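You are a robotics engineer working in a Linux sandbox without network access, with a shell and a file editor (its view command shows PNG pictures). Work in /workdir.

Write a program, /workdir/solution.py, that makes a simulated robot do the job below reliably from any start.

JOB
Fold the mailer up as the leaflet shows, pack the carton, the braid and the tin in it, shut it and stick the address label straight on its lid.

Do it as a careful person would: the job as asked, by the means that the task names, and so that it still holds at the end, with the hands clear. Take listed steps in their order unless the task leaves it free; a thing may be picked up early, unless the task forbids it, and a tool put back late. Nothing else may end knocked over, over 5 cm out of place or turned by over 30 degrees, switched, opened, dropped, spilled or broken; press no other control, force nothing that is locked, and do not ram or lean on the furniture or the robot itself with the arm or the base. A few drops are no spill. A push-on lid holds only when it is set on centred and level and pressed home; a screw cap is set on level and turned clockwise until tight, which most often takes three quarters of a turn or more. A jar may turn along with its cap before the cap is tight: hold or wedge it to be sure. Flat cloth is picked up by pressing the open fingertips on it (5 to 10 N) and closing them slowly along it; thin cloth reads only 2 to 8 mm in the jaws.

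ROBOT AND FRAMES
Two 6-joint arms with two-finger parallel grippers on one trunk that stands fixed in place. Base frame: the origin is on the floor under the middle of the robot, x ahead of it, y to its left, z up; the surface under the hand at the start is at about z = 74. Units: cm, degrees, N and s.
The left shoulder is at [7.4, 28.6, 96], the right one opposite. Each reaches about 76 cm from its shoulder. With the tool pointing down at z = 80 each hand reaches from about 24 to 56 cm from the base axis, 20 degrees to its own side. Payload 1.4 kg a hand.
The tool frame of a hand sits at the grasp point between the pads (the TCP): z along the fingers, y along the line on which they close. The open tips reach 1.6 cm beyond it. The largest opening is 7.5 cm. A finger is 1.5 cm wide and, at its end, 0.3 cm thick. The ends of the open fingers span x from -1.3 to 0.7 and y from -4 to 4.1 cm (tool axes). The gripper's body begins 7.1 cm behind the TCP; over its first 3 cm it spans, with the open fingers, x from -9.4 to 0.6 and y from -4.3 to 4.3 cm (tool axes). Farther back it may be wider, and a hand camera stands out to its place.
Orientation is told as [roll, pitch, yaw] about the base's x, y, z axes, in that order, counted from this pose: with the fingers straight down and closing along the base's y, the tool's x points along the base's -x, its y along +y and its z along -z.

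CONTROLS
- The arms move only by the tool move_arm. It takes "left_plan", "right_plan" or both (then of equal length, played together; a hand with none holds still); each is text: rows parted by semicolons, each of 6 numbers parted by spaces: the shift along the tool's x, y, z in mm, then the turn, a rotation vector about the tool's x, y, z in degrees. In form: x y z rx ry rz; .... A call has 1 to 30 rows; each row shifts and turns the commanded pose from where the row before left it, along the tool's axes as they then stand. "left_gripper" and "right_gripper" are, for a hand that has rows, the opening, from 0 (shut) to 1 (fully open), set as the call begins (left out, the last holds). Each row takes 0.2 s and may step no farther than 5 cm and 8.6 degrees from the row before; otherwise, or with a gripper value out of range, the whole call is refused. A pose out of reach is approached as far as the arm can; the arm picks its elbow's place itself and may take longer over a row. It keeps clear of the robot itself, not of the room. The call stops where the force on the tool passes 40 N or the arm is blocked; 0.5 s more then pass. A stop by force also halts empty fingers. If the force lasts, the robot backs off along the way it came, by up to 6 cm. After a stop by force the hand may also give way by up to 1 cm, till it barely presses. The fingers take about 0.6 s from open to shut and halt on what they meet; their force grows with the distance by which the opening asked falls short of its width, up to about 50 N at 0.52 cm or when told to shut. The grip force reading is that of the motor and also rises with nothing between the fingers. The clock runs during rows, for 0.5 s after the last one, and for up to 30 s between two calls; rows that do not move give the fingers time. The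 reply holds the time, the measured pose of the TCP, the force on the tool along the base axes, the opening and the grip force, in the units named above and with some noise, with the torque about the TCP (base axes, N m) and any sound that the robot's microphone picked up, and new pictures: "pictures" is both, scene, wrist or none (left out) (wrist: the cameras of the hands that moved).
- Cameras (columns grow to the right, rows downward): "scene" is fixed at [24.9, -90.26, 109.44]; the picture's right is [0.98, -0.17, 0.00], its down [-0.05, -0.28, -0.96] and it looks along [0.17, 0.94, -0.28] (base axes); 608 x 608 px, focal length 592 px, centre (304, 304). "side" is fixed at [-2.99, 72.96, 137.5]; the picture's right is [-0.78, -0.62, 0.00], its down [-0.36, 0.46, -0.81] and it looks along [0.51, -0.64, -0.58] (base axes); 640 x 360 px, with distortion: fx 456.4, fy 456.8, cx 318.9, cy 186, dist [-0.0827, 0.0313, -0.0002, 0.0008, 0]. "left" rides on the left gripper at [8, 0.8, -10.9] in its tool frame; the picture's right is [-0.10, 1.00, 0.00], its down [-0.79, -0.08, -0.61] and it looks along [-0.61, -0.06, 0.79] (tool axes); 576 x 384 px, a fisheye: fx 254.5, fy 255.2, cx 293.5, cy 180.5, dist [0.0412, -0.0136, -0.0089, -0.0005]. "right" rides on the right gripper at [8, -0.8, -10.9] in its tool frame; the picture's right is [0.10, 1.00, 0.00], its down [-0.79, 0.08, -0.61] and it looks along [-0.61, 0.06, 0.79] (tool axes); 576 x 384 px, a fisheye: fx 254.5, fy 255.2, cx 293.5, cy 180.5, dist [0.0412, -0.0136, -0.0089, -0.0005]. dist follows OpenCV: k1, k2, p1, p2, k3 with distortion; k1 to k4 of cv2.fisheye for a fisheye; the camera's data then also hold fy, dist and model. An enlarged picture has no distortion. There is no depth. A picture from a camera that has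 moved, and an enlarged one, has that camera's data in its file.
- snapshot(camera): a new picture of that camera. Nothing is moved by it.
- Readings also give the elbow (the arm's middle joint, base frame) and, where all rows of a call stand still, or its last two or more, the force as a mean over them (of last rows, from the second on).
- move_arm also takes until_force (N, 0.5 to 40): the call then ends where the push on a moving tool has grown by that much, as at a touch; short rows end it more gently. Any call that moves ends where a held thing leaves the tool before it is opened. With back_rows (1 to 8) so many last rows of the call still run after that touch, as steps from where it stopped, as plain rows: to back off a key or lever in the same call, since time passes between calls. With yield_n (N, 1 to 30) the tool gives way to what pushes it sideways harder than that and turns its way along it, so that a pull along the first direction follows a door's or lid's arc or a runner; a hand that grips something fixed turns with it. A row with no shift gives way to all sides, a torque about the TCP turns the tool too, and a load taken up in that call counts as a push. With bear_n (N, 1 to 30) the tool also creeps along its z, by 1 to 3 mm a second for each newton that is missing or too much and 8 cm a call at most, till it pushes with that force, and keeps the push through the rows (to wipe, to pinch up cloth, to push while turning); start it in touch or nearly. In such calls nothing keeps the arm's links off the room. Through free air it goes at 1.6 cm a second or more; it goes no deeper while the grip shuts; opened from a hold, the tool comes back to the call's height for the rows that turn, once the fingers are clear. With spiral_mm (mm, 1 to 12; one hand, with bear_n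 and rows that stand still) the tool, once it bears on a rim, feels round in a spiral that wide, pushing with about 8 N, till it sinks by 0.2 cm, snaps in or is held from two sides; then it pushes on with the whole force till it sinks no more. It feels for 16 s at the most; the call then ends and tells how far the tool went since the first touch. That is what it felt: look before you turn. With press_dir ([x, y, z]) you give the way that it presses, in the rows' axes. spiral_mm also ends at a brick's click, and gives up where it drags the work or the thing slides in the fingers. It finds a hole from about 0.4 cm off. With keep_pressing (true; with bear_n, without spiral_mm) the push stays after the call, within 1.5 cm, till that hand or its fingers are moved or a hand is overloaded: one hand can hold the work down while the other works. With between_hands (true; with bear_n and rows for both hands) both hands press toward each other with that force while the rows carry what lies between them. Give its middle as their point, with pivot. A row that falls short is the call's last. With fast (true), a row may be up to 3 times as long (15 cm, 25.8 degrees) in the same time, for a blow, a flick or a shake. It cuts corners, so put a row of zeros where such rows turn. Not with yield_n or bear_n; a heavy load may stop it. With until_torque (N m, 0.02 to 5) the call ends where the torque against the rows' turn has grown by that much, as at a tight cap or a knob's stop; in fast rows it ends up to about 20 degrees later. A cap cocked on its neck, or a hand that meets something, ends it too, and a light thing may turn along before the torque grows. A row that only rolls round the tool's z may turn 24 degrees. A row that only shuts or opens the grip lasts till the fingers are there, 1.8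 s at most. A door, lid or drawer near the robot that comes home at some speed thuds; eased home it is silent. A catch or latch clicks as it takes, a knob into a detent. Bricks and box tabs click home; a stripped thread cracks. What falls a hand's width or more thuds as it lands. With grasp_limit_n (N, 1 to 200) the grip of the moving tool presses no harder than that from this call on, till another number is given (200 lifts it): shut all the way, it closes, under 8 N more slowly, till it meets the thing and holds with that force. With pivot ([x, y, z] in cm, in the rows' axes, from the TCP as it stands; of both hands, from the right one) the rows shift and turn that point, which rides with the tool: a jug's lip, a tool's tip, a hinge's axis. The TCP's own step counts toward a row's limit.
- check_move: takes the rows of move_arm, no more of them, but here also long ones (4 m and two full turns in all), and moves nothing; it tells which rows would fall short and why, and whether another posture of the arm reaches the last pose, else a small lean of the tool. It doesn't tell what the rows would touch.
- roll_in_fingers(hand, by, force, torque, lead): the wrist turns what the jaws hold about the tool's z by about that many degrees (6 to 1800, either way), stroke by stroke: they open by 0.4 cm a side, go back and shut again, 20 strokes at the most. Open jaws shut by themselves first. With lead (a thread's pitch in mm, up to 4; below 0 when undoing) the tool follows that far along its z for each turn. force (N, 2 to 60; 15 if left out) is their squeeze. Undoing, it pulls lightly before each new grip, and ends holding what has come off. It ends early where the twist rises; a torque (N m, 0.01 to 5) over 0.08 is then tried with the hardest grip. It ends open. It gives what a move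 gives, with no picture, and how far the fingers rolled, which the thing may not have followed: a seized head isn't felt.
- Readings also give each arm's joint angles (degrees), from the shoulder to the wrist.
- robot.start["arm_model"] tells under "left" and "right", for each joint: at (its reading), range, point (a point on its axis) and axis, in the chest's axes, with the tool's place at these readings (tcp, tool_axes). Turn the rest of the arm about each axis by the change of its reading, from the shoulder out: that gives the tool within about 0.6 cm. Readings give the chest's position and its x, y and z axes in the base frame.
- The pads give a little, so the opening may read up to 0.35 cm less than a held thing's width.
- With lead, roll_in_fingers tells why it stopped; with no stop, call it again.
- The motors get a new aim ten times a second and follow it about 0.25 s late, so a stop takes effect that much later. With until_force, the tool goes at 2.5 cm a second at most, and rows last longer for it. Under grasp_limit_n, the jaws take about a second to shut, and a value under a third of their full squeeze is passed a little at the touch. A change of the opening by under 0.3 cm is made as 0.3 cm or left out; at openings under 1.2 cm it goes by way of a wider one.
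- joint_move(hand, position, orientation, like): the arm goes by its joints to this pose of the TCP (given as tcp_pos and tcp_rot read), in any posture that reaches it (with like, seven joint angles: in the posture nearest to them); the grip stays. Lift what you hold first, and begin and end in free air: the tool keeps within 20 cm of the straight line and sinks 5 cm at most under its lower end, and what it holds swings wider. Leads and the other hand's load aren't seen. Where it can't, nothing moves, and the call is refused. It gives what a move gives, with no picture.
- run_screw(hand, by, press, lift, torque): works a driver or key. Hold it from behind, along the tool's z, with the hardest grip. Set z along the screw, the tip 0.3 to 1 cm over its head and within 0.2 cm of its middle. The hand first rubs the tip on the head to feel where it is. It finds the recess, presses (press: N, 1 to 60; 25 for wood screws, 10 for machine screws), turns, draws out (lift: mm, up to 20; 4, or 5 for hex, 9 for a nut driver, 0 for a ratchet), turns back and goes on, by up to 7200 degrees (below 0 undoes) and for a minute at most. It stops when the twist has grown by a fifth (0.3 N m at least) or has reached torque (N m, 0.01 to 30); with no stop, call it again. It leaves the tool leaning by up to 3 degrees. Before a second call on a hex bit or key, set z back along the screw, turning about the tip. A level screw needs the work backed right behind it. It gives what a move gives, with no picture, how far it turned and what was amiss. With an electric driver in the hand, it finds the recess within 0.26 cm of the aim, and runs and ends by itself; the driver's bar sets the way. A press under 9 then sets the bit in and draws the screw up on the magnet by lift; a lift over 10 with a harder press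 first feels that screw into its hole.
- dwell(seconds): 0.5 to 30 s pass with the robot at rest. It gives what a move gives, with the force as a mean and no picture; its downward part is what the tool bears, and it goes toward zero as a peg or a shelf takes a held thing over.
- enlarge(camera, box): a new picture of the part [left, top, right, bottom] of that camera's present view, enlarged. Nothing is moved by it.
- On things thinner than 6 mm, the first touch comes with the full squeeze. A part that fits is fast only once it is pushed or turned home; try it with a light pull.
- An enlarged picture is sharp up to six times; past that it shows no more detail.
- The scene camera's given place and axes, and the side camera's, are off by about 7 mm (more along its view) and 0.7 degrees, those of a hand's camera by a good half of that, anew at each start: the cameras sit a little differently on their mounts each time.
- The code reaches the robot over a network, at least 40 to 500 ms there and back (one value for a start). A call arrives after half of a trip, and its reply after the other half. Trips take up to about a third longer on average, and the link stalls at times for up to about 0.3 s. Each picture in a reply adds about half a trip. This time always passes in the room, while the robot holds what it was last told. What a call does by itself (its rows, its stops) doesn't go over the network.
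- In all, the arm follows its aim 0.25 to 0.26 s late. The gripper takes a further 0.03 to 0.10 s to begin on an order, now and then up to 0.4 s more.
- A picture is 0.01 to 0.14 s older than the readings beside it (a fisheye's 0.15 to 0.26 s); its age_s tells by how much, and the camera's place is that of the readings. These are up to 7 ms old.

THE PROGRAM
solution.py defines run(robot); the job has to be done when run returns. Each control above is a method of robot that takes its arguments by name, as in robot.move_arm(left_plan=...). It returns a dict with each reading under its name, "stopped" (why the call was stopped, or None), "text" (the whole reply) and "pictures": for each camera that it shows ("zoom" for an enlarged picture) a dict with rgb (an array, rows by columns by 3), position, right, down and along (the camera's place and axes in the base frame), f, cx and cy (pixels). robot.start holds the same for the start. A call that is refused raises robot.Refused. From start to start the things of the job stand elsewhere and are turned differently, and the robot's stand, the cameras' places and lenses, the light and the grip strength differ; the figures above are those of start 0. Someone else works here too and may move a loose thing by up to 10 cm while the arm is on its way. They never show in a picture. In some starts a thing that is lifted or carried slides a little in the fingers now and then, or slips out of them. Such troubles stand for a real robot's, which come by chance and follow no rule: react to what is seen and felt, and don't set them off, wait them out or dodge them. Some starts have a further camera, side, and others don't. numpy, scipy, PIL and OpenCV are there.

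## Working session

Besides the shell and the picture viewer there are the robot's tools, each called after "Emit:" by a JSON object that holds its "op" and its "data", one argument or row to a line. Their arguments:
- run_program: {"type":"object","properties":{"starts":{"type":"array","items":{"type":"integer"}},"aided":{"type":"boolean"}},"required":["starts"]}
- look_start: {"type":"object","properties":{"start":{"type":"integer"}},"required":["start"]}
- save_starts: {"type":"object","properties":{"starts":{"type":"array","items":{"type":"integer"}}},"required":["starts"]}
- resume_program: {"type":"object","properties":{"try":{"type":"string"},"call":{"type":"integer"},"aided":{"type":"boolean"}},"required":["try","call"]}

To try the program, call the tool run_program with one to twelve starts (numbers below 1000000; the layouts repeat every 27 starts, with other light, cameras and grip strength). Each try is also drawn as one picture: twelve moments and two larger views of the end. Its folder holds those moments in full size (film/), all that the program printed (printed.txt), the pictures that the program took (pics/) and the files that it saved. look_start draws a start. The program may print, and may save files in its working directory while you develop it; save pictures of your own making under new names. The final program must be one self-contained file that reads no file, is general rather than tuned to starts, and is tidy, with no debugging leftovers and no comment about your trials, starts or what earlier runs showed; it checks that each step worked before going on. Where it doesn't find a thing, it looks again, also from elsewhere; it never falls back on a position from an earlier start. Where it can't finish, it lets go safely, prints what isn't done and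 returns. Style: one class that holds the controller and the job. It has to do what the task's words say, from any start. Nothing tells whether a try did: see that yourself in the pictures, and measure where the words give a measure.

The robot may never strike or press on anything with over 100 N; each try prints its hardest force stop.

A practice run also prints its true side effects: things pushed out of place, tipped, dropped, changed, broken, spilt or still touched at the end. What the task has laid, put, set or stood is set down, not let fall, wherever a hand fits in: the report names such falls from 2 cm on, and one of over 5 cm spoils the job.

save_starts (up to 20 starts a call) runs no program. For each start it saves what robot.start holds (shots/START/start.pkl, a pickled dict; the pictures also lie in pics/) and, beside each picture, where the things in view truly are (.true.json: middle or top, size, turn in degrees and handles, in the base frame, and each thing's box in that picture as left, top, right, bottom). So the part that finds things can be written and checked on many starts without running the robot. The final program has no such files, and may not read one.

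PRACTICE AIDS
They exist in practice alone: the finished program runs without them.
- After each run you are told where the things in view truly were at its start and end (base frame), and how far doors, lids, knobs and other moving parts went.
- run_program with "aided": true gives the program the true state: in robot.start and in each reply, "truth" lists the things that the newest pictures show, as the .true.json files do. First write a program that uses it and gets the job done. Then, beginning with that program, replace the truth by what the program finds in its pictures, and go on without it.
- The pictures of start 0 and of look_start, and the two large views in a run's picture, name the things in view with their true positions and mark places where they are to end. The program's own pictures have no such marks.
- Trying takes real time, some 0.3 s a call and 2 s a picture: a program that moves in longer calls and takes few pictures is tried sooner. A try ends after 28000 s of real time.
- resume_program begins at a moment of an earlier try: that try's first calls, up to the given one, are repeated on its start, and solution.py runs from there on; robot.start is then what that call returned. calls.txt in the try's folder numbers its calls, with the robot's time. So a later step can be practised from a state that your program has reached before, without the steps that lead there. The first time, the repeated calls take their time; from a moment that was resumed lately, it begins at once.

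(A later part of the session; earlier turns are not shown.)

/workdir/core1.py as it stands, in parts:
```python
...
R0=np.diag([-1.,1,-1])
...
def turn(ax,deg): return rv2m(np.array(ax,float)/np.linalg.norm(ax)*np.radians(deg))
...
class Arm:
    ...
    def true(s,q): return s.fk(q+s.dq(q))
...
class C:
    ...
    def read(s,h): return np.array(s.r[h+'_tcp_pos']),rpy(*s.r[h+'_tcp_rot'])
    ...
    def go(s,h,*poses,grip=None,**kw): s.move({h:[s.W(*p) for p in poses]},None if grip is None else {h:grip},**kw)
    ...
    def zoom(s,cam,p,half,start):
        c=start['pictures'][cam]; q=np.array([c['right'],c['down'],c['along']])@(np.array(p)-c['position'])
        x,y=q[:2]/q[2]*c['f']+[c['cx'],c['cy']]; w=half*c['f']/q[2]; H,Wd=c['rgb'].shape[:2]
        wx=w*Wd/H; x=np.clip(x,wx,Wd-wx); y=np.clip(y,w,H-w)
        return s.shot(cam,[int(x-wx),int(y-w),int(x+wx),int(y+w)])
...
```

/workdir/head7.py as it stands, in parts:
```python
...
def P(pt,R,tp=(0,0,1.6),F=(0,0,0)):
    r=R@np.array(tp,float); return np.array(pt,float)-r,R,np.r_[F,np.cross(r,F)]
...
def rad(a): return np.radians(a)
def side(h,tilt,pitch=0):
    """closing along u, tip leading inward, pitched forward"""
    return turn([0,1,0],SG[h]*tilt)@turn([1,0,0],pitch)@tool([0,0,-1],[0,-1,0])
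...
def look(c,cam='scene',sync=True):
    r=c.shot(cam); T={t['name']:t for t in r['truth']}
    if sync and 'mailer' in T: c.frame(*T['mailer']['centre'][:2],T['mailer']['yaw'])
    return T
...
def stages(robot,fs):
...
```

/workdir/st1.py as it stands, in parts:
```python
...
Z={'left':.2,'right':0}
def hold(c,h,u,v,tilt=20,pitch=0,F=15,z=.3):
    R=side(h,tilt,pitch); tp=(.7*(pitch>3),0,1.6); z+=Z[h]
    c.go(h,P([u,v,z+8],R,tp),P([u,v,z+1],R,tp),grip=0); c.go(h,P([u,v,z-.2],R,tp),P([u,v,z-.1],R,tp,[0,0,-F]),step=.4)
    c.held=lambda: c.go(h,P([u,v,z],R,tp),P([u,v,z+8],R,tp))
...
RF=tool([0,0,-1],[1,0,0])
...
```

View /workdir/v/m.png

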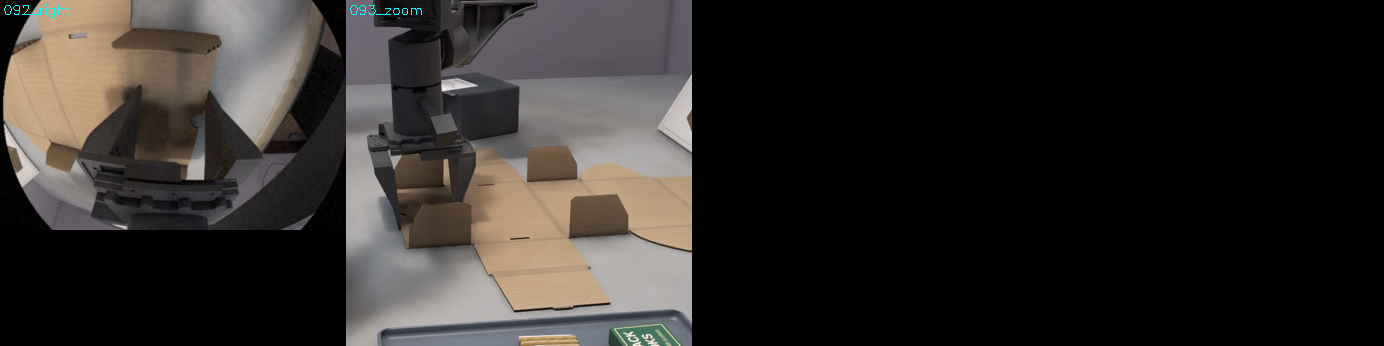

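```bash
cd /workdir; ls; cat core1.py
```

```text
blank0.py
cal7.pkl
core0.py
core1.py
dv.py
fit0.py
fit1.py
fit2.py
fit3.py
head7.py
lg.sh
pics
runs
shots
show.py
solution.py
st1.py
start0
t.py
tools_list.py
v
import json, pickle, time, numpy as np, cv2
from scipy.spatial.transform import Rotation as Rot
R0=np.diag([-1.,1,-1])
def rpy(r,p,y): return Rot.from_euler('xyz',[r,p,y],degrees=True).as_matrix()@R0
def rv2m(v): return cv2.Rodrigues(np.asarray(v,float))[0]
def m2rv(R): return Rot.from_matrix(R).as_rotvec()
def turn(ax,deg): return rv2m(np.array(ax,float)/np.linalg.norm(ax)*np.radians(deg))
def unit(v): v=np.array(v,float); return v/np.linalg.norm(v)
def tool(z,x):
    z=unit(z); x=np.array(x,float); x=unit(x-z*(x@z)); return np.c_[x,np.cross(z,x),z]
JO=[0,1,3,4,5,6]
class Arm:
    def __init__(s,m,chest):
        s.at=np.array(m['at'])[JO]; s.lim=np.array(m['range'])[JO]
        s.pt=np.array(m['point'])[JO]+chest; s.ax=np.array(m['axis'])[JO]; s.ax/=np.linalg.norm(s.ax,axis=1)[:,None]
        s.p=np.array(m['tcp'])+chest; s.R=Rot.from_matrix(np.array(m['tool_axes']).T).as_matrix()
        s.cal=np.zeros(16)
    def fk(s,q,full=False):
        R=np.eye(3); t=np.zeros(3); A=[];P=[]
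        for i in range(6):
            A.append(R@s.ax[i]); P.append(R@s.pt[i]+t)
            Q=rv2m(s.ax[i]*np.radians(q[i]-s.at[i])); t=t+R@(s.pt[i]-Q@s.pt[i]); R=R@Q
        return (R@s.p+t,R@s.R)+((np.array(A),np.array(P)) if full else ())
    def tau(s,q):
        p,R,A,Pt=s.fk(q,True)
        ms=[(1.2,(Pt[1]+Pt[2])/2,1),(1.0,(Pt[2]+Pt[3])/2,2),(0.4,Pt[4],3),(0.4,Pt[5],4),(0.7,p-R[:,2]*12,5)]
        return np.array([sum(A[i]@np.cross(c-Pt[i],[0,0,-9.8*m/100]) for m,c,k in ms if k>=i) for i in range(6)])
    def dq(s,q): return s.cal[:6]+np.r_[0,s.cal[12:16],0]*s.tau(q)
    def true(s,q): return s.fk(q+s.dq(q))
    def ik(s,p,R,q0=None,it=40,margin=0):
        q=np.array(s.at if q0 is None else q0,float)
        for k in range(it):
            pp,RR,A,P=s.fk(q,True)
            e=np.r_[p-pp,20*m2rv(R@RR.T)]
            if np.linalg.norm(e)<0.005: break
            J=np.r_[np.cross(A,pp-P).T,20*A.T]
            d=np.degrees(np.linalg.solve(J.T@J+0.5*np.eye(6),J.T@e)); d*=min(1,20/np.abs(d).max())
            q=np.clip(q+d,s.lim[:,0]+margin,s.lim[:,1]-margin)
        return q,np.linalg.norm(e)
HANDS=('left','right')
KP=np.array([200,250,200,18,14,12.])
class C:
    def __init__(s,robot,start=None):
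        s.robot=robot; s.r=robot.start; start=start or robot.start; s.t0=time.time()
        s.f=open('log.txt','w'); s.shots=[]; s.qc={}; s.stiff=[]; s.calls=0
        s.arm={h:Arm(start['arm_model'][h],np.array(start['chest position'])) for h in HANDS}
        s.cmd={h:s.read(h) for h in HANDS}; s.aim={h:s.at(h)+(np.zeros(6),) for h in HANDS}
        s.o=np.zeros(3); s.B=np.eye(3)
    def frame(s,x,y,yaw): s.o=np.array([x,y,74.]); s.B=turn([0,0,1],yaw)
    def W(s,p,R,w=np.zeros(6)): return s.o+s.B@np.array(p,float),s.B@R,np.r_[s.B@w[:3],s.B@w[3:]]
    def read(s,h): return np.array(s.r[h+'_tcp_pos']),rpy(*s.r[h+'_tcp_rot'])
    def q(s,h): return np.array(s.r[h+'_joint angles'])[JO]
    def at(s,h):
        a=s.arm[h]; q,_=a.ik(*s.read(h),s.q(h)); return a.true(q)
    def log(s,*a): print(*a,file=s.f,flush=True)
    def move(s,ways,grip=None,step=3.0,hold=0,**kw):
        """ways: hand -> list of true poses; equal counts"""
        n=max(len(w) for w in ways.values()); P={h:[] for h in ways}
        for i in range(n):
            seg={h:(s.aim[h] if i==0 else w[min(i-1,len(w)-1)],w[min(i,len(w)-1)]) for h,w in ways.items()}
            k=int(max(max(1,np.ceil(np.linalg.norm(b[2][:3]-a[2][:3])/3),np.ceil(np.linalg.norm(b[0]-a[0])/step-1e-6),np.ceil(np.degrees(np.linalg.norm(m2rv(a[1].T@b[1])))/min(7.5,step*4))) for a,b in seg.values()))
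            for h,(a,b) in seg.items():
                rv=m2rv(a[1].T@b[1]); P[h]+=[(a[0]+(b[0]-a[0])*j/k,a[1]@rv2m(rv*j/k),a[2]+(b[2]-a[2])*j/k) for j in range(1,k+1)]
        rows={}; cm={}
        for h in ways:
            P[h]+=[P[h][-1]]*hold
            a=s.arm[h]; q=s.q(h); pc,Rc=s.cmd[h]; rows[h]=[]; cm[h]=[]
            for p,R,w in P[h]:
                q,e=a.ik(p,R,q)
                if e>0.3: raise RuntimeError(f'unreachable {h} {p} {q} {e}')
                qc=q-a.dq(q-a.dq(q))
                if w.any():
                    _,_,A,Pt=a.fk(q,True); tq=(np.cross(A,p-Pt)@w[:3]+A@w[3:])/100; qc=qc+np.degrees(tq/KP)+np.r_[0,a.cal[12:16],0]*tq
                pr,Rr=a.fk(qc); s.qc[h]=qc
                rows[h].append(' '.join('%.3f'%x for x in [*(Rc.T@(pr-pc)*10),*np.degrees(m2rv(Rc.T@Rr))])); pc,Rc=pr,Rr; cm[h].append((pc,Rc))
        N=len(P[h])
        for i in range(0,N,30):
            args={h+'_plan':';'.join(rows[h][i:i+30]) for h in ways}
            if grip and i==0: args.update({h+'_gripper':g for h,g in grip.items()})
            s.r=s.robot.move_arm(**args,**kw); s.calls+=1
            for h in ways:
                j=min(N,i+30)-1; s.cmd[h]=cm[h][j]; s.aim[h]=P[h][j]
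            if s.r['stopped'] or 'short' in s.r['text']: break
        for h in ways:
            p,R=s.at(h); pa,Ra,_=s.aim[h]
            a=s.arm[h]; qm,_=a.ik(*s.read(h),s.q(h)); pp,_,A,Pt=a.fk(qm,True)
            s.stiff.append((s.qc[h]-qm,np.cross(A,pp-Pt)@s.r.get(h+'_mean force',s.r[h+'_force'])/100+A@s.r[h+'_torque']))
            s.log(s.calls,h[0],'t',s.r['t'],'aim',np.round(s.B.T@(pa-s.o),2),'err',np.round(s.B.T@(p-pa),2),'rot',np.round(np.degrees(s.B.T@m2rv(R@Ra.T)),1),'F',np.round(s.B.T@s.r[h+'_force'],0),'g',s.r[h+'_finger_gap'],(s.r['stopped'] or '')[:60],*[l[:4]+l[50:130] for l in s.extra() if not l.startswith('stops so')])
            if s.r['stopped'] or 'short' in s.r['text']: s.cmd[h]=s.read(h); s.aim[h]=s.at(h)+(np.zeros(6),)
        if (s.r['stopped'] or 'short' in s.r['text']) and not any(k.startswith('until') for k in kw): raise RuntimeError('stopped')
    def extra(s): return [l for l in s.r['text'].split('\n') if not l.startswith(('t:','left_','right_','chest','left joints allow','right joints allow','pictures'))]
    def go(s,h,*poses,grip=None,**kw): s.move({h:[s.W(*p) for p in poses]},None if grip is None else {h:grip},**kw)
    def shot(s,cam,box=None):
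        r=s.robot.enlarge(camera=cam,box=box) if box else s.robot.snapshot(camera=cam); s.calls+=1
        s.shots.append((cam,r['pictures']['zoom' if box else cam],{h:s.at(h) for h in HANDS},r.get('truth')))
        if r.get('truth'):
            T={t['name']:t for t in r['truth']}
            s.log('   T',' '.join(''.join(w[0] for w in k[7:].replace('wing','Wing').split())+'=%.1f'%t['now'] for k,t in sorted(T.items()) if abs(t.get('now',0))>.15),[T['mailer'][k] for k in ('centre','yaw','tilt')] if 'mailer' in T else '')
        return r
    def zoom(s,cam,p,half,start):
        c=start['pictures'][cam]; q=np.array([c['right'],c['down'],c['along']])@(np.array(p)-c['position'])
        x,y=q[:2]/q[2]*c['f']+[c['cx'],c['cy']]; w=half*c['f']/q[2]; H,Wd=c['rgb'].shape[:2]
        wx=w*Wd/H; x=np.clip(x,wx,Wd-wx); y=np.clip(y,w,H-w)
        return s.shot(cam,[int(x-wx),int(y-w),int(x+wx),int(y+w)])
    def end(s):
        pickle.dump(s.shots,open('shots.pkl','wb')); pickle.dump(s.stiff,open('stiff.pkl','wb')); s.log('real',time.time()-s.t0)
```

```bash
cd /workdir; cat head7.py; cat st1.py; cat lg.sh; cat show.py
```

```text
def setup(robot):
    start=pickle.load(open('/workdir/shots/7/start.pkl','rb'))
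    c=C(robot,start); x=pickle.load(open('/workdir/cal7.pkl','rb'))
    c.arm['left'].cal=x[:16]; c.arm['right'].cal=x[16:32]; c.aim={h:c.at(h)+(np.zeros(6),) for h in HANDS}
    c.frame(33.7,1.6,-82+x[32]); c.start=start
    return c
def P(pt,R,tp=(0,0,1.6),F=(0,0,0)):
    r=R@np.array(tp,float); return np.array(pt,float)-r,R,np.r_[F,np.cross(r,F)]
def low(R,gap=7.5):
    """outer tip corner of the lower finger"""
    return np.array([0,-np.sign(R[2,1])*(gap/2+.2),1.6])
import glob
SG={'left':-1,'right':1}
def rad(a): return np.radians(a)
def side(h,tilt,pitch=0):
    """closing along u, tip leading inward, pitched forward"""
    return turn([0,1,0],SG[h]*tilt)@turn([1,0,0],pitch)@tool([0,0,-1],[0,-1,0])
def both(c,f,grip=None,hands=HANDS,**kw): c.move({h:[c.W(*p) for p in f(h,SG[h])] for h in hands},None if grip is None else {h:grip for h in hands},**kw)
def look(c,cam='scene',sync=True):
    r=c.shot(cam); T={t['name']:t for t in r['truth']}
    if sync and 'mailer' in T: c.frame(*T['mailer']['centre'][:2],T['mailer']['yaw'])
    return T
def zoom(c,cam,pt=(0,0,5),half=20):
    r=c.zoom(cam,c.o+c.B@np.array(pt,float),half,c.start); return {t['name']:t for t in r['truth']}
def stages(robot,fs):
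    c=setup(robot); k0=0
    if robot.start['t']>0.5:
        best=min(((abs(d['t']-robot.start['t']),-i,d) for i,f in enumerate(sorted(glob.glob('/workdir/runs/*/ck*.pkl'))) for d in [pickle.load(open(f,'rb'))] if np.allclose(d['pos'],robot.start['left_tcp_pos']+robot.start['right_tcp_pos'],atol=.3)),key=lambda x:x[:2])[2]
        c.cmd,c.aim,c.o,c.B,c.calls,k0=[best[k] for k in ('cmd','aim','o','B','calls','k')]
    for k,f in enumerate(fs):
        if k<k0: continue
        c.log('==',f.__name__,'from call',c.calls)
        try: f(c)
        except RuntimeError as e: c.log('ERR',e); zoom(c,'scene'); break
        c.r=c.robot.dwell(seconds=.5); c.calls+=1
        pickle.dump(dict(t=c.r['t'],pos=c.r['left_tcp_pos']+c.r['right_tcp_pos'],cmd=c.cmd,aim=c.aim,o=c.o,B=c.B,calls=c.calls,k=k+1),open('ck%d.pkl'%k,'wb'))
    c.log('== end at call',c.calls); c.end()
def drag(c,goal=(38.5,3.5,-90)):
    for k in range(3):
        yaw=np.degrees(np.arctan2(c.B[1,0],c.B[0,0])); dy=goal[2]-yaw; d=np.r_[goal[:2],74]-c.o
        if np.linalg.norm(d)<.6 and abs(dy)<2: break
        c.frame(0,0,-90); B=c.B; c.frame(*(np.r_[goal[:2],74]-d)[:2],yaw); o=c.o
        def way(h,z,t,f=0,n=0):
            at=lambda t:o+d*t+turn([0,0,1],dy*(t-.5))@[0,-SG[h]*10,0]
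            e=at(1)-at(0); p,R,w=P(at(t)+[0,0,.3+z+Z[h]],B@side(h,12),F=e/max(.5,np.linalg.norm(e))*f+[0,0,-n]); return p,R,w
        c.move({h:[way(h,5,0),way(h,1,0)] for h in HANDS},{h:0 for h in HANDS})
        c.move({h:[way(h,-.2,0),way(h,-.1,0,0,8),way(h,-.1,0,7,8)] for h in HANDS},step=.4)
        c.move({h:[way(h,-.1,1,7,8)] for h in HANDS},step=1,hold=1)
        c.move({h:[way(h,-.1,1,0,8),way(h,.3,1),way(h,1,1),way(h,8,1)] for h in HANDS}); look(c)
    both(c,lambda h,g:[P([g*14,-2,10],side(h,10))])
OT={'left':'right','right':'left'}
Z={'left':.2,'right':0}
def hold(c,h,u,v,tilt=20,pitch=0,F=15,z=.3):
    R=side(h,tilt,pitch); tp=(.7*(pitch>3),0,1.6); z+=Z[h]
    c.go(h,P([u,v,z+8],R,tp),P([u,v,z+1],R,tp),grip=0); c.go(h,P([u,v,z-.2],R,tp),P([u,v,z-.1],R,tp,[0,0,-F]),step=.4)
    c.held=lambda: c.go(h,P([u,v,z],R,tp),P([u,v,z+8],R,tp))
def crease(c,h,v,hinge,edge,gap=4.5,pitch=0,top=180):
    g=SG[h]
    def pose(a,r,f=0,tilt=12,dn=0,z0=0):
        R=side(h,tilt,pitch); a=rad(a); tp=low(R,gap)*[1,gap/(gap+.4),1]+[.7*(pitch>3),0,0]
        return P([g*(hinge+r*np.cos(a)),v,z0+r*np.sin(a)],R,tp,[-g*f*np.cos(a),0,-f*np.sin(a)-dn])
    z=Z[h]-.35
    c.go(h,pose(0,edge+.5,z0=8),pose(0,edge+.5,z0=1.2),grip=gap/7.5)
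    for k in range(3):
        c.go(h,*[pose(0,edge+.5,z0=z)]*2,*[pose(0,edge+.1,9,z0=z)]*2,*[pose(a,edge,9) for a in (0,2,4,8,13,18,24,30,36,42)],step=.3)
        e=-g*(c.B.T@(c.at(h)[0]-c.aim[h][0]))[0]; c.log('== bite',round(e,2))
        if e<.9: break
        c.go(h,pose(42,edge),pose(38,edge+1.2),pose(0,edge+.5,z0=1.5))
    if not top: return pose
    c.go(h,pose(42,edge),pose(38,edge+1.2),pose(15,edge+1.2,tilt=20),pose(4,edge+.7,tilt=28),pose(8,edge-.4,tilt=28),*[pose(a,edge-.8,tilt=28) for a in (20,35,50)],*[pose(a,edge-1.1,tilt=28+(a-65)/12,z0=.15) for a in range(65,166,20)],pose(top,edge-1.1,tilt=37,z0=.6,dn=2),step=1,hold=2)
    c.go(h,*[pose(a,edge-.5,tilt=30,z0=.3) for a in (150,120,90,65)],pose(65,edge+5,tilt=20),step=2)
def ears(c,v,pitch):
    for h in ('right','left'):
        hold(c,OT[h],-SG[h]*2.5,v,25,pitch); crease(c,h,v,9,4.65,pitch=pitch); c.held(); look(c,h)
def fears(c): ears(c,-7.5,0)
def bears(c): ears(c,8,10)
def wall(c,h,s,p1):
    g=SG[h]; hold(c,OT[h],-g*2,-1,25,F=18)
    def pose(a,pitch,F=(0,0,0)):
        q=turn([1,0,0],s*a)@[0,s*4.5,3.9]; return P([g*9,s*5.15+q[1],.15+q[2]],side(h,0,pitch),(0,0,.9),F)
    p=pose(0,0)
    c.go(h,(p[0]+[0,0,6],)+p[1:],grip=.4); c.go(h,p); c.go(h,p,grip=0,hold=4,grasp_limit_n=6)
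    c.go(h,*[pose(a,a*p1/90) for a in range(15,91,15)],pose(95,p1),step=1); look(c,h,0); zoom(c,'scene')
    p=c.aim[h]; c.move({h:[p]},{h:.4},hold=4)
    c.move({h:[(p[0]+[0,0,9],p[1],np.zeros(6))]}); c.held(); zoom(c,'scene'); look(c,h)
    c.go(h,P([g*16,-2,14],side(h,15)))
def fwall(c): wall(c,'right',-1,0)
def bwall(c): wall(c,'left',1,35)
def flip(c,h,edge,out,R0,reach,top=42,sq=10,gap=7.5):
    """edge: point on the edge; out: outward unit vector; R0: tool down, closing along out"""
    edge=np.array(edge,float); out=np.array(out,float); ax=np.cross(out,[0,0,1]); sy=np.sign(R0[:,1]@out)
    inner=edge+out*(.4-gap)+[0,0,.3+Z[h]]
    def pose(a,dz=0,F=0,g=gap,sh=0):
        R=turn(ax,a-4)@R0; return P(inner+[0,0,dz]+out*sh,R,(0,-sy*g/2,1.6),[0,0,-F])
    c.go(h,pose(0,7),pose(0,1.2),grip=gap/7.5)
    c.go(h,pose(0,-.1),pose(0,-.1,12),step=.3)
    c.go(h,pose(0,-.1,12,gap-.4),grip=0,hold=6,grasp_limit_n=sq); look(c,h,0)
    c.go(h,*[pose(a,-.1,15,gap-.4) for a in np.linspace(3,top+4,12)],step=3); look(c,h,0)
    c.go(h,pose(top+4,-.1,15,gap-.4),pose(top+4,.3,0,gap-.4),grip=1,grasp_limit_n=200)
    c.go(h,pose(top+4,8)); look(c,h)
RF=tool([0,0,-1],[1,0,0])
def fflip(c):
    c.go('left',P([-18,-2,14],side('left',15)))
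    flip(c,'right',[3,-12.4,0],[0,-1,0],RF,7.25)
def fsweep(c):
    def pose(a,r,tilt,t=0):
        R=turn([1,0,0],tilt)@RF; a=rad(a); return P([6.5,-5.15-r*np.cos(a),.15+r*np.sin(a)],R,(0,np.sign(R[1,1])*-2.25,1.6),[0,t*np.sin(a),t*np.cos(a)])
    c.go('right',pose(45,12,10),grip=.6); hold(c,'left',-4,0,25,F=18)
    c.go('right',pose(20,8.5,15),pose(5,7.8,18),pose(8,6.6,18),*[pose(a,6.2,18,2) for a in (20,35,50)],step=1); look(c,'right',0)
    c.go('right',pose(70,6.2,18,2),pose(92,6.2,18,2),step=1,hold=3); look(c,'right',0)
    c.go('right',pose(60,6.4,18),pose(35,6.8,18),pose(35,9,15),pose(60,14,10)); c.held(); look(c,'right')
    c.go('right',P([16,-2,14],side('right',10)))
def sflip(c): flip(c,'right',[24.3,-2.5,0],[1,0,0],side('right',0),7)
def sroll(c):
    h='right'; g=1; v=-2
    def pose(u,z,tilt,gap=0):
        R=side(h,tilt); return P([g*u,v,z],R,(0,g*np.sign(R[0,1])*-(gap/2+.2),1.6))
    pol=lambda a,r,*k,o=(9.33,.15): pose(o[0]+r*np.cos(rad(a)),o[1]+r*np.sin(rad(a)),*k)
    c.go(h,pol(25,19,30),grip=0); hold(c,'left',-5,0,25,F=18)
    c.go(h,pol(8,16.5,40),pol(2.5,15.8,40),pol(3,14,40),*[pol(a,13.3,40) for a in (10,20,30)],pol(45,13,35),pol(60,12.7,25),step=1.5); look(c,h,0)
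    c.go(h,pol(60,12.7,25,6.5),grip=6.5/7.5,step=1.2)
    c.go(h,pol(75,12.5,15,6.5),pol(95,12.4,10,6.5),step=1.5); look(c,h,0)
    for A in ((120,140,160),(180,200)):
        c.go(h,*[pol(a,5,0,6.5,o=(9.33,7.46)) for a in A],step=1); look(c,h,0); zoom(c,'scene',(6,0,5),12)
    c.go(h,pose(4.6,4,0,6.5),step=1); look(c,h,0)
def spinch(c):
    h='right'; R=side(h,0)
    c.go(h,P([8.6,-2,3.5],R),grip=3/7.5,hold=3); look(c,h,0); zoom(c,'scene',(6,0,5),12)
    c.go(h,P([9,-2,3.0],R),grip=0,hold=6,grasp_limit_n=20); look(c,h,0)
    c.go(h,P([9,-2,3.0],R),grip=.4,hold=3); c.go(h,P([9,-2,11],R)); look(c,h,0); zoom(c,'scene',(6,0,5),12); zoom(c,'side',(6,0,5),12)
#!/bin/bash
# ./lg.sh [pattern]: log of the last run (T lines, stage marks, and matching lines)
cat $(ls -d /workdir/runs/* | tail -1)/log.txt | sed -e 's/  */ /g; s/\[ /[/g; s/ \]/]/g; s/\. / /g; s/\.\]/]/g' -e 's/ t [0-9.]* / /' -e 's/aim \[[^]]*\] //; s/ rot \[[^]]*\]//' | awk -v p="${1:-NONE}" '/^ T/{if(prev!="")print prev; print; prev=""; next} /^==|ERR|real|stop|short/||$0~p{print; prev=""; next} {prev=$0}' | cut -c1-190
#!/usr/bin/env python3
"""show.py [run] cols size idx...  : montage of the last run's pictures"""
import sys,glob,os
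from dv import *
a=sys.argv[1:]
run=sorted(glob.glob('runs/*'))[-1]
if a and a[0].startswith('r'): run=glob.glob('runs/%03d_*'%int(a.pop(0)[1:]))[0]
f=[x for x in sorted(glob.glob(run+'/pics/*.png')) if not os.path.basename(x).startswith('000')]
cols=int(a[0]); size=float(a[1]); 
if len(a)>2:
    g=[]
    for s in a[2:]:
        g+= f[slice(*[int(t) if t else None for t in s.split(':')])] if ':' in s else [f[int(s)]]
    f=g
ims=[]
for x in f:
    im=np.array(Image.open(x).convert('RGB')); im=(255*(im/255.)**0.8).astype(np.uint8); k=size*576/max(im.shape[:2]) 
    im=cv2.resize(im,None,fx=k,fy=k,interpolation=cv2.INTER_AREA); cv2.putText(im,os.path.basename(x)[:-4],(3,14),0,.45,(0,255,255)); ims.append(im)
montage(ims,cols,'v/m.png')
```

View /workdir/start0/pics/000_scene.png

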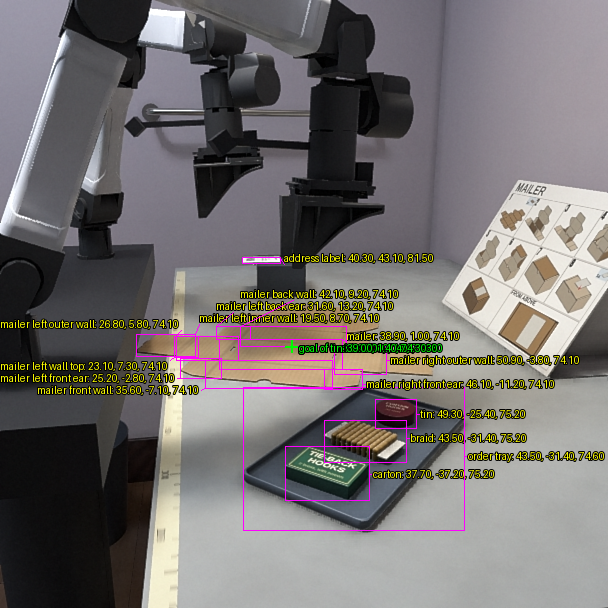

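```bash
cd /workdir; ls runs/025_start7 runs/025_start7/pics v | head -120; cat runs/025_start7/printed.txt | head; python3 - <<'E'
import json,glob
f=sorted(glob.glob('/workdir/shots/7/pics/*.true.json'))
print(f)
for x in f[:2]:
    print(open(x).read()[:3000])
E
```

```text
runs/025_start7:
calls.txt
film
film.png
log.txt
pics
printed.txt
shots.pkl
solution.py
stiff.pkl

runs/025_start7/pics:
092_right.json
092_right.png
093_zoom.json
093_zoom.png

v:
m.png
['/workdir/shots/7/pics/000_left.true.json', '/workdir/shots/7/pics/000_right.true.json', '/workdir/shots/7/pics/000_scene.true.json', '/workdir/shots/7/pics/000_side.true.json']
{"time_s": 0.0, "things": [{"name": "mailer", "centre": [33.7, 1.6, 74.1], "size": [18.6, 10.3, 0.3], "yaw": -82.0, "tilt": 0, "foot_top_z": [74.0, 74.3], "box": [202, 68, 339, 157]}, {"name": "carton", "centre": [42.6, -32.0, 75.2], "size": [7.5, 4.8, 1.6], "yaw": 92.0, "tilt": 0, "foot_top_z": [74.4, 76.0], "box": [97, 170, 137, 198]}, {"name": "mailer inside", "top": [34.1, 1.6, 74.3], "size": [14.2, 7.6], "yaw": -82.0}, {"name": "braid", "centre": [34.4, -31.8, 75.2], "size": [8.5, 4.8, 1.6], "yaw": 85.0, "tilt": 0, "foot_top_z": [74.4, 76.0], "box": [79, 134, 122, 164]}, {"name": "tin", "centre": [26.1, -31.6, 75.2], "size": [5.1, 5.1, 1.6], "yaw": 97.0, "tilt": 0, "foot_top_z": [74.4, 76.0], "box": [67, 91, 98, 128]}, {"name": "address label", "centre": [36.9, 37.2, 81.5], "size": [6.0, 8.5, 0.0], "yaw": -68.0, "tilt": 0, "foot_top_z": [81.4, 81.6], "box": [480, 110, 515, 171]}, {"name": "mailer front wall", "centre": [25.0, 0.4, 74.1], "moves": "turns", "axis": [-0.13, 0.99, 0.0], "pivot": [28.6, 0.9, 74.1], "now": -0.0, "shut_open": [90.0, 0.0], "box": [184, 18, 328, 101]}, {"name": "mailer left front ear", "centre": [23.7, 11.6,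 74.1], "handles": [[23.8, 13.3, 74.1]], "moves": "turns", "axis": [0.99, 0.13, 0.0], "pivot": [23.7, 9.3, 74.1], "now": -0.0, "shut_open": [90.0, 0.0], "box": [317, 17, 360, 69]}, {"name": "mailer left outer wall", "centre": [32.0, 14.5, 74.1], "moves": "turns", "axis": [0.99, 0.13, 0.0], "pivot": [32.5, 10.8, 74.1], "now": -0.0, "shut_open": [90.0, 0.0], "box": [328, 56, 384, 134]}, {"name": "mailer left wall top", "centre": [31.5, 18.4, 74.1], "moves": "turns", "axis": [0.99, 0.13, 0.0], "pivot": [31.5, 18.1, 74.1], "now": 0.0, "shut_open": [90.0, 0.0], "box": [378, 62, 388, 122]}, {"name": "mailer right front ear", "centre": [26.6, -10.7, 74.1], "handles": [[27.2, -12.4, 74.1]], "moves": "turns", "axis": [-0.99, -0.13, 0.0], "pivot": [26.1, -8.5, 74.1], "now": -0.0, "shut_open": [90.0, 0.0], "box": [163, 54, 210, 108]}, {"name": "mailer right wall top", "centre": [36.0, -15.3, 74.1], "moves": "turns", "axis": [-0.99, -0.13, 0.0], "pivot": [35.9, -14.9, 74.1], "now": 0.0, "shut_open": [90.0, 0.0], "box": [160, 113, 192, 165]}, {"name": "mailer right inner wall", "centre": [36.5, -19.1, 74.1], "handles": [[36.8, -21.9, 74.1]], "moves": "turns", "axis": [-0.99, -0.13, 0.0], "pivot": [36.0, -15.6, 74.1], "now": 0.0, "shut_open": [90.0, 0.0], "box": [129, 115, 188, 173]}, {"name": "mailer back wall", "centre": [42.5, 2.7, 74.1], "moves": "turns", "axis": [0.13, -0.99, 0.0], "pivot": [38.8, 2.2, 74.1], "now": -0.0, "shut_open": [90.0, 0.0], "box": [230, 132, 342, 188]}, {"name": "mailer right outer wall", "centre": [35.4, -11.3, 74.1], "moves": "turns", "axis": [-0.99, -0.13, 0.0], "pivot": [35.0, -7.7, 74.1], "now": -0.0, "shut_open": [90.0, 0.0], "box": [162, 98, 230, 166]}, {"name": "mailer left back ear", "centre": [40.8, 13.9, 74.1], "handles": [[40.2, 15.5, 74.1]], "moves":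 "turns", "axis": [0.99, 0.13, 0.0], 
{"time_s": 0.0, "things": [{"name": "mailer", "centre": [33.7, 1.6, 74.1], "size": [18.6, 10.3, 0.3], "yaw": -82.0, "tilt": 0, "foot_top_z": [74.0, 74.3], "box": [344, 72, 461, 139]}, {"name": "carton", "centre": [42.6, -32.0, 75.2], "size": [7.5, 4.8, 1.6], "yaw": 92.0, "tilt": 0, "foot_top_z": [74.4, 76.0], "box": [178, 111, 225, 146]}, {"name": "mailer inside", "top": [34.1, 1.6, 74.3], "size": [14.2, 7.6], "yaw": -82.0}, {"name": "braid", "centre": [34.4, -31.8, 75.2], "size": [8.5, 4.8, 1.6], "yaw": 85.0, "tilt": 0, "foot_top_z": [74.4, 76.0], "box": [173, 63, 229, 106]}, {"name": "tin", "centre": [26.1, -31.6, 75.2], "size": [5.1, 5.1, 1.6], "yaw": 97.0, "tilt": 0, "foot_top_z": [74.4, 76.0], "box": [180, 14, 222, 52]}, {"name": "address label", "centre": [36.9, 37.2, 81.5], "size": [6.0, 8.5, 0.0], "yaw": -68.0, "tilt": 0, "foot_top_z": [81.4, 81.6], "box": [531, 157, 553, 187]}, {"name": "mailer front wall", "centre": [25.0, 0.4, 74.1], "moves": "turns", "axis": [-0.13, 0.99, 0.0], "pivot": [28.6, 0.9, 74.1], "now": -0.0, "shut_open": [90.0, 0.0], "box": [351, 26, 473, 89]}, {"name": "mailer left front ear", "centre": [23.7, 11.6, 74.1], "handles": [[23.8, 13.3, 74.1]], "moves": "turns", "axis": [0.99, 0.13, 0.0], "pivot": [23.7, 9.3, 74.1], "now": -0.0, "shut_open": [90.0, 0.0], "box": [448, 43, 489, 91]}, {"name": "mailer left outer wall", "centre": [32.0, 14.5, 74.1], "moves": "turns", "axis": [0.99, 0.13, 0.0], "pivot": [32.5, 10.8, 74.1], "now": -0.0, "shut_open": [90.0, 0.0], "box": [436, 82, 493, 143]}, {"name": "mailer left wall top", "centre": [31.5, 18.4, 74.1], "moves": "turns", "axis": [0.99, 0.13, 0.0], "pivot": [31.5, 18.1, 74.1], "now": 0.0, "shut_open": [90.0, 0.0], "box": [466, 90, 495, 141]}, {"name": "mailer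 right front ear", "centre": [26.6, -10.7, 74.1], "handles": [[27.2, -12.4, 74.1]], "moves": "turns", "axis": [-0.99, -0.13, 0.0], "pivot": [26.1, -8.5, 74.1], "now": -0.0, "shut_open": [90.0, 0.0], "box": [323, 25, 364, 72]}, {"name": "mailer right wall top", "centre": [36.0, -15.3, 74.1], "moves": "turns", "axis": [-0.99, -0.13, 0.0], "pivot": [35.9, -14.9, 74.1], "now": 0.0, "shut_open": [90.0, 0.0], "box": [300, 73, 306, 128]}, {"name": "mailer right inner wall", "centre": [36.5, -19.1, 74.1], "handles": [[36.8, -21.9, 74.1]], "moves": "turns", "axis": [-0.99, -0.13, 0.0], "pivot": [36.0, -15.6, 74.1], "now": 0.0, "shut_open": [90.0, 0.0], "box": [253, 73, 301, 129]}, {"name": "mailer back wall", "centre": [42.5, 2.7, 74.1], "moves": "turns", "axis": [0.13, -0.99, 0.0], "pivot": [38.8, 2.2, 74.1], "now": -0.0, "shut_open": [90.0, 0.0], "box": [343, 131, 440, 169]}, {"name": "mailer right outer wall", "centre": [35.4, -11.3, 74.1], "moves": "turns", "axis": [-0.99, -0.13, 0.0], "pivot": [35.0, -7.7, 74.1], "now": -0.0, "shut_open": [90.0, 0.0], "box": [303, 70, 356, 133]}, {"name": "mailer left back ear", "centre": [40.8, 13.9, 74.1], "handles": [[40.2, 15.5, 74.1]], "moves": "turns", "axis": [0.99, 0.13, 0.0], "p
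```

```bash
cd /workdir
cat > st2.py <<'E'
class Flap:
    """hinge point o, outward unit vector out, R0 tool down closing along out"""
    def __init__(s,h,o,out,edge,R0,gap=4.5,xoff=0):
        s.h=h; s.o=np.array(o,float); s.out=np.array(out,float); s.edge=edge; s.R0=R0; s.gap=gap; s.xoff=xoff
        s.ax=np.cross([0,0,1],s.out); s.sy=np.sign(R0[:,1]@s.out)
    def pose(s,a,r,f=0,tilt=12,dn=0,z0=0,t=0,gap=None):
        R=turn(s.ax,tilt)@s.R0; a=rad(a); e=s.out*np.cos(a)+np.array([0,0,np.sin(a)]); n=-s.out*np.sin(a)+np.array([0,0,np.cos(a)])
        return P(s.o+e*r+[0,0,z0],R,(s.xoff,s.sy*(s.gap if gap is None else gap)/2,1.6),-f*e+t*n-[0,0,dn])
def bite(c,fl,n=2,f=9,top=30):
    h=fl.h; pose=fl.pose; edge=fl.edge; z=Z[h]-.35
    c.go(h,pose(0,edge+.5,z0=9),pose(0,edge+.5,z0=1.2),grip=fl.gap/7.5)
    for k in range(n):
        c.go(h,*[pose(0,edge+.5,z0=z)]*2,*[pose(0,edge+.1,f,z0=z)]*2,*[pose(a,edge,f) for a in (0,1.5,3,6,10,14,18,22,26,top)],step=.3); look(c,h,0)
        c.go(h,pose(top,edge),pose(top-4,edge+1.2),pose(0,edge+.8,z0=1.5)); look(c,h,0)
def fbite(c):
    c.go('right',P([12,-10,12],RF))
    hold(c,'left',-4,-2,25,F=18); fl=Flap('right',[5,-5.15,0],[0,-1,0],7.25,RF); bite(c,fl,f=10); pose=fl.pose; e=7.25
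    c.go('right',pose(3,e+.7,tilt=20),pose(4,e-.4,tilt=20),*[pose(a,e-.9,tilt=20,t=2) for a in (12,20,35,50)],step=1); look(c,'right',0)
    c.go('right',pose(70,6.2,tilt=20,t=3),pose(92,6.2,tilt=20,t=3),step=1,hold=3); look(c,'right',0); zoom(c,'scene',(0,0,5),15)
    c.go('right',pose(60,6.4,tilt=20),pose(35,6.8,tilt=20),pose(35,9,tilt=15),pose(60,14)); look(c,'right')
    c.go('right',P([16,-2,14],side('right',10)))
    c.go('left',P([-4,-2,.5],side('left',25)),P([-4,-2,12],side('left',25)))
def sbite(c):
    hold(c,'left',5,0,30,F=18); fl=Flap('right',[9.33,-2.5,0],[1,0,0],14.97,side('right',0)); bite(c,fl,f=6,top=28)
    zoom(c,'scene',(10,0,5),15); c.go('right',fl.pose(25,19))
    c.go('left',P([5,0,.5],side('left',30)),P([3,0,12],side('left',25)))
E
cat core1.py head7.py st1.py st2.py - > solution.py <<'E'
def run(robot): stages(robot,[drag,fears,bears,fbite,sbite])
E
```

```text
(no output)
```

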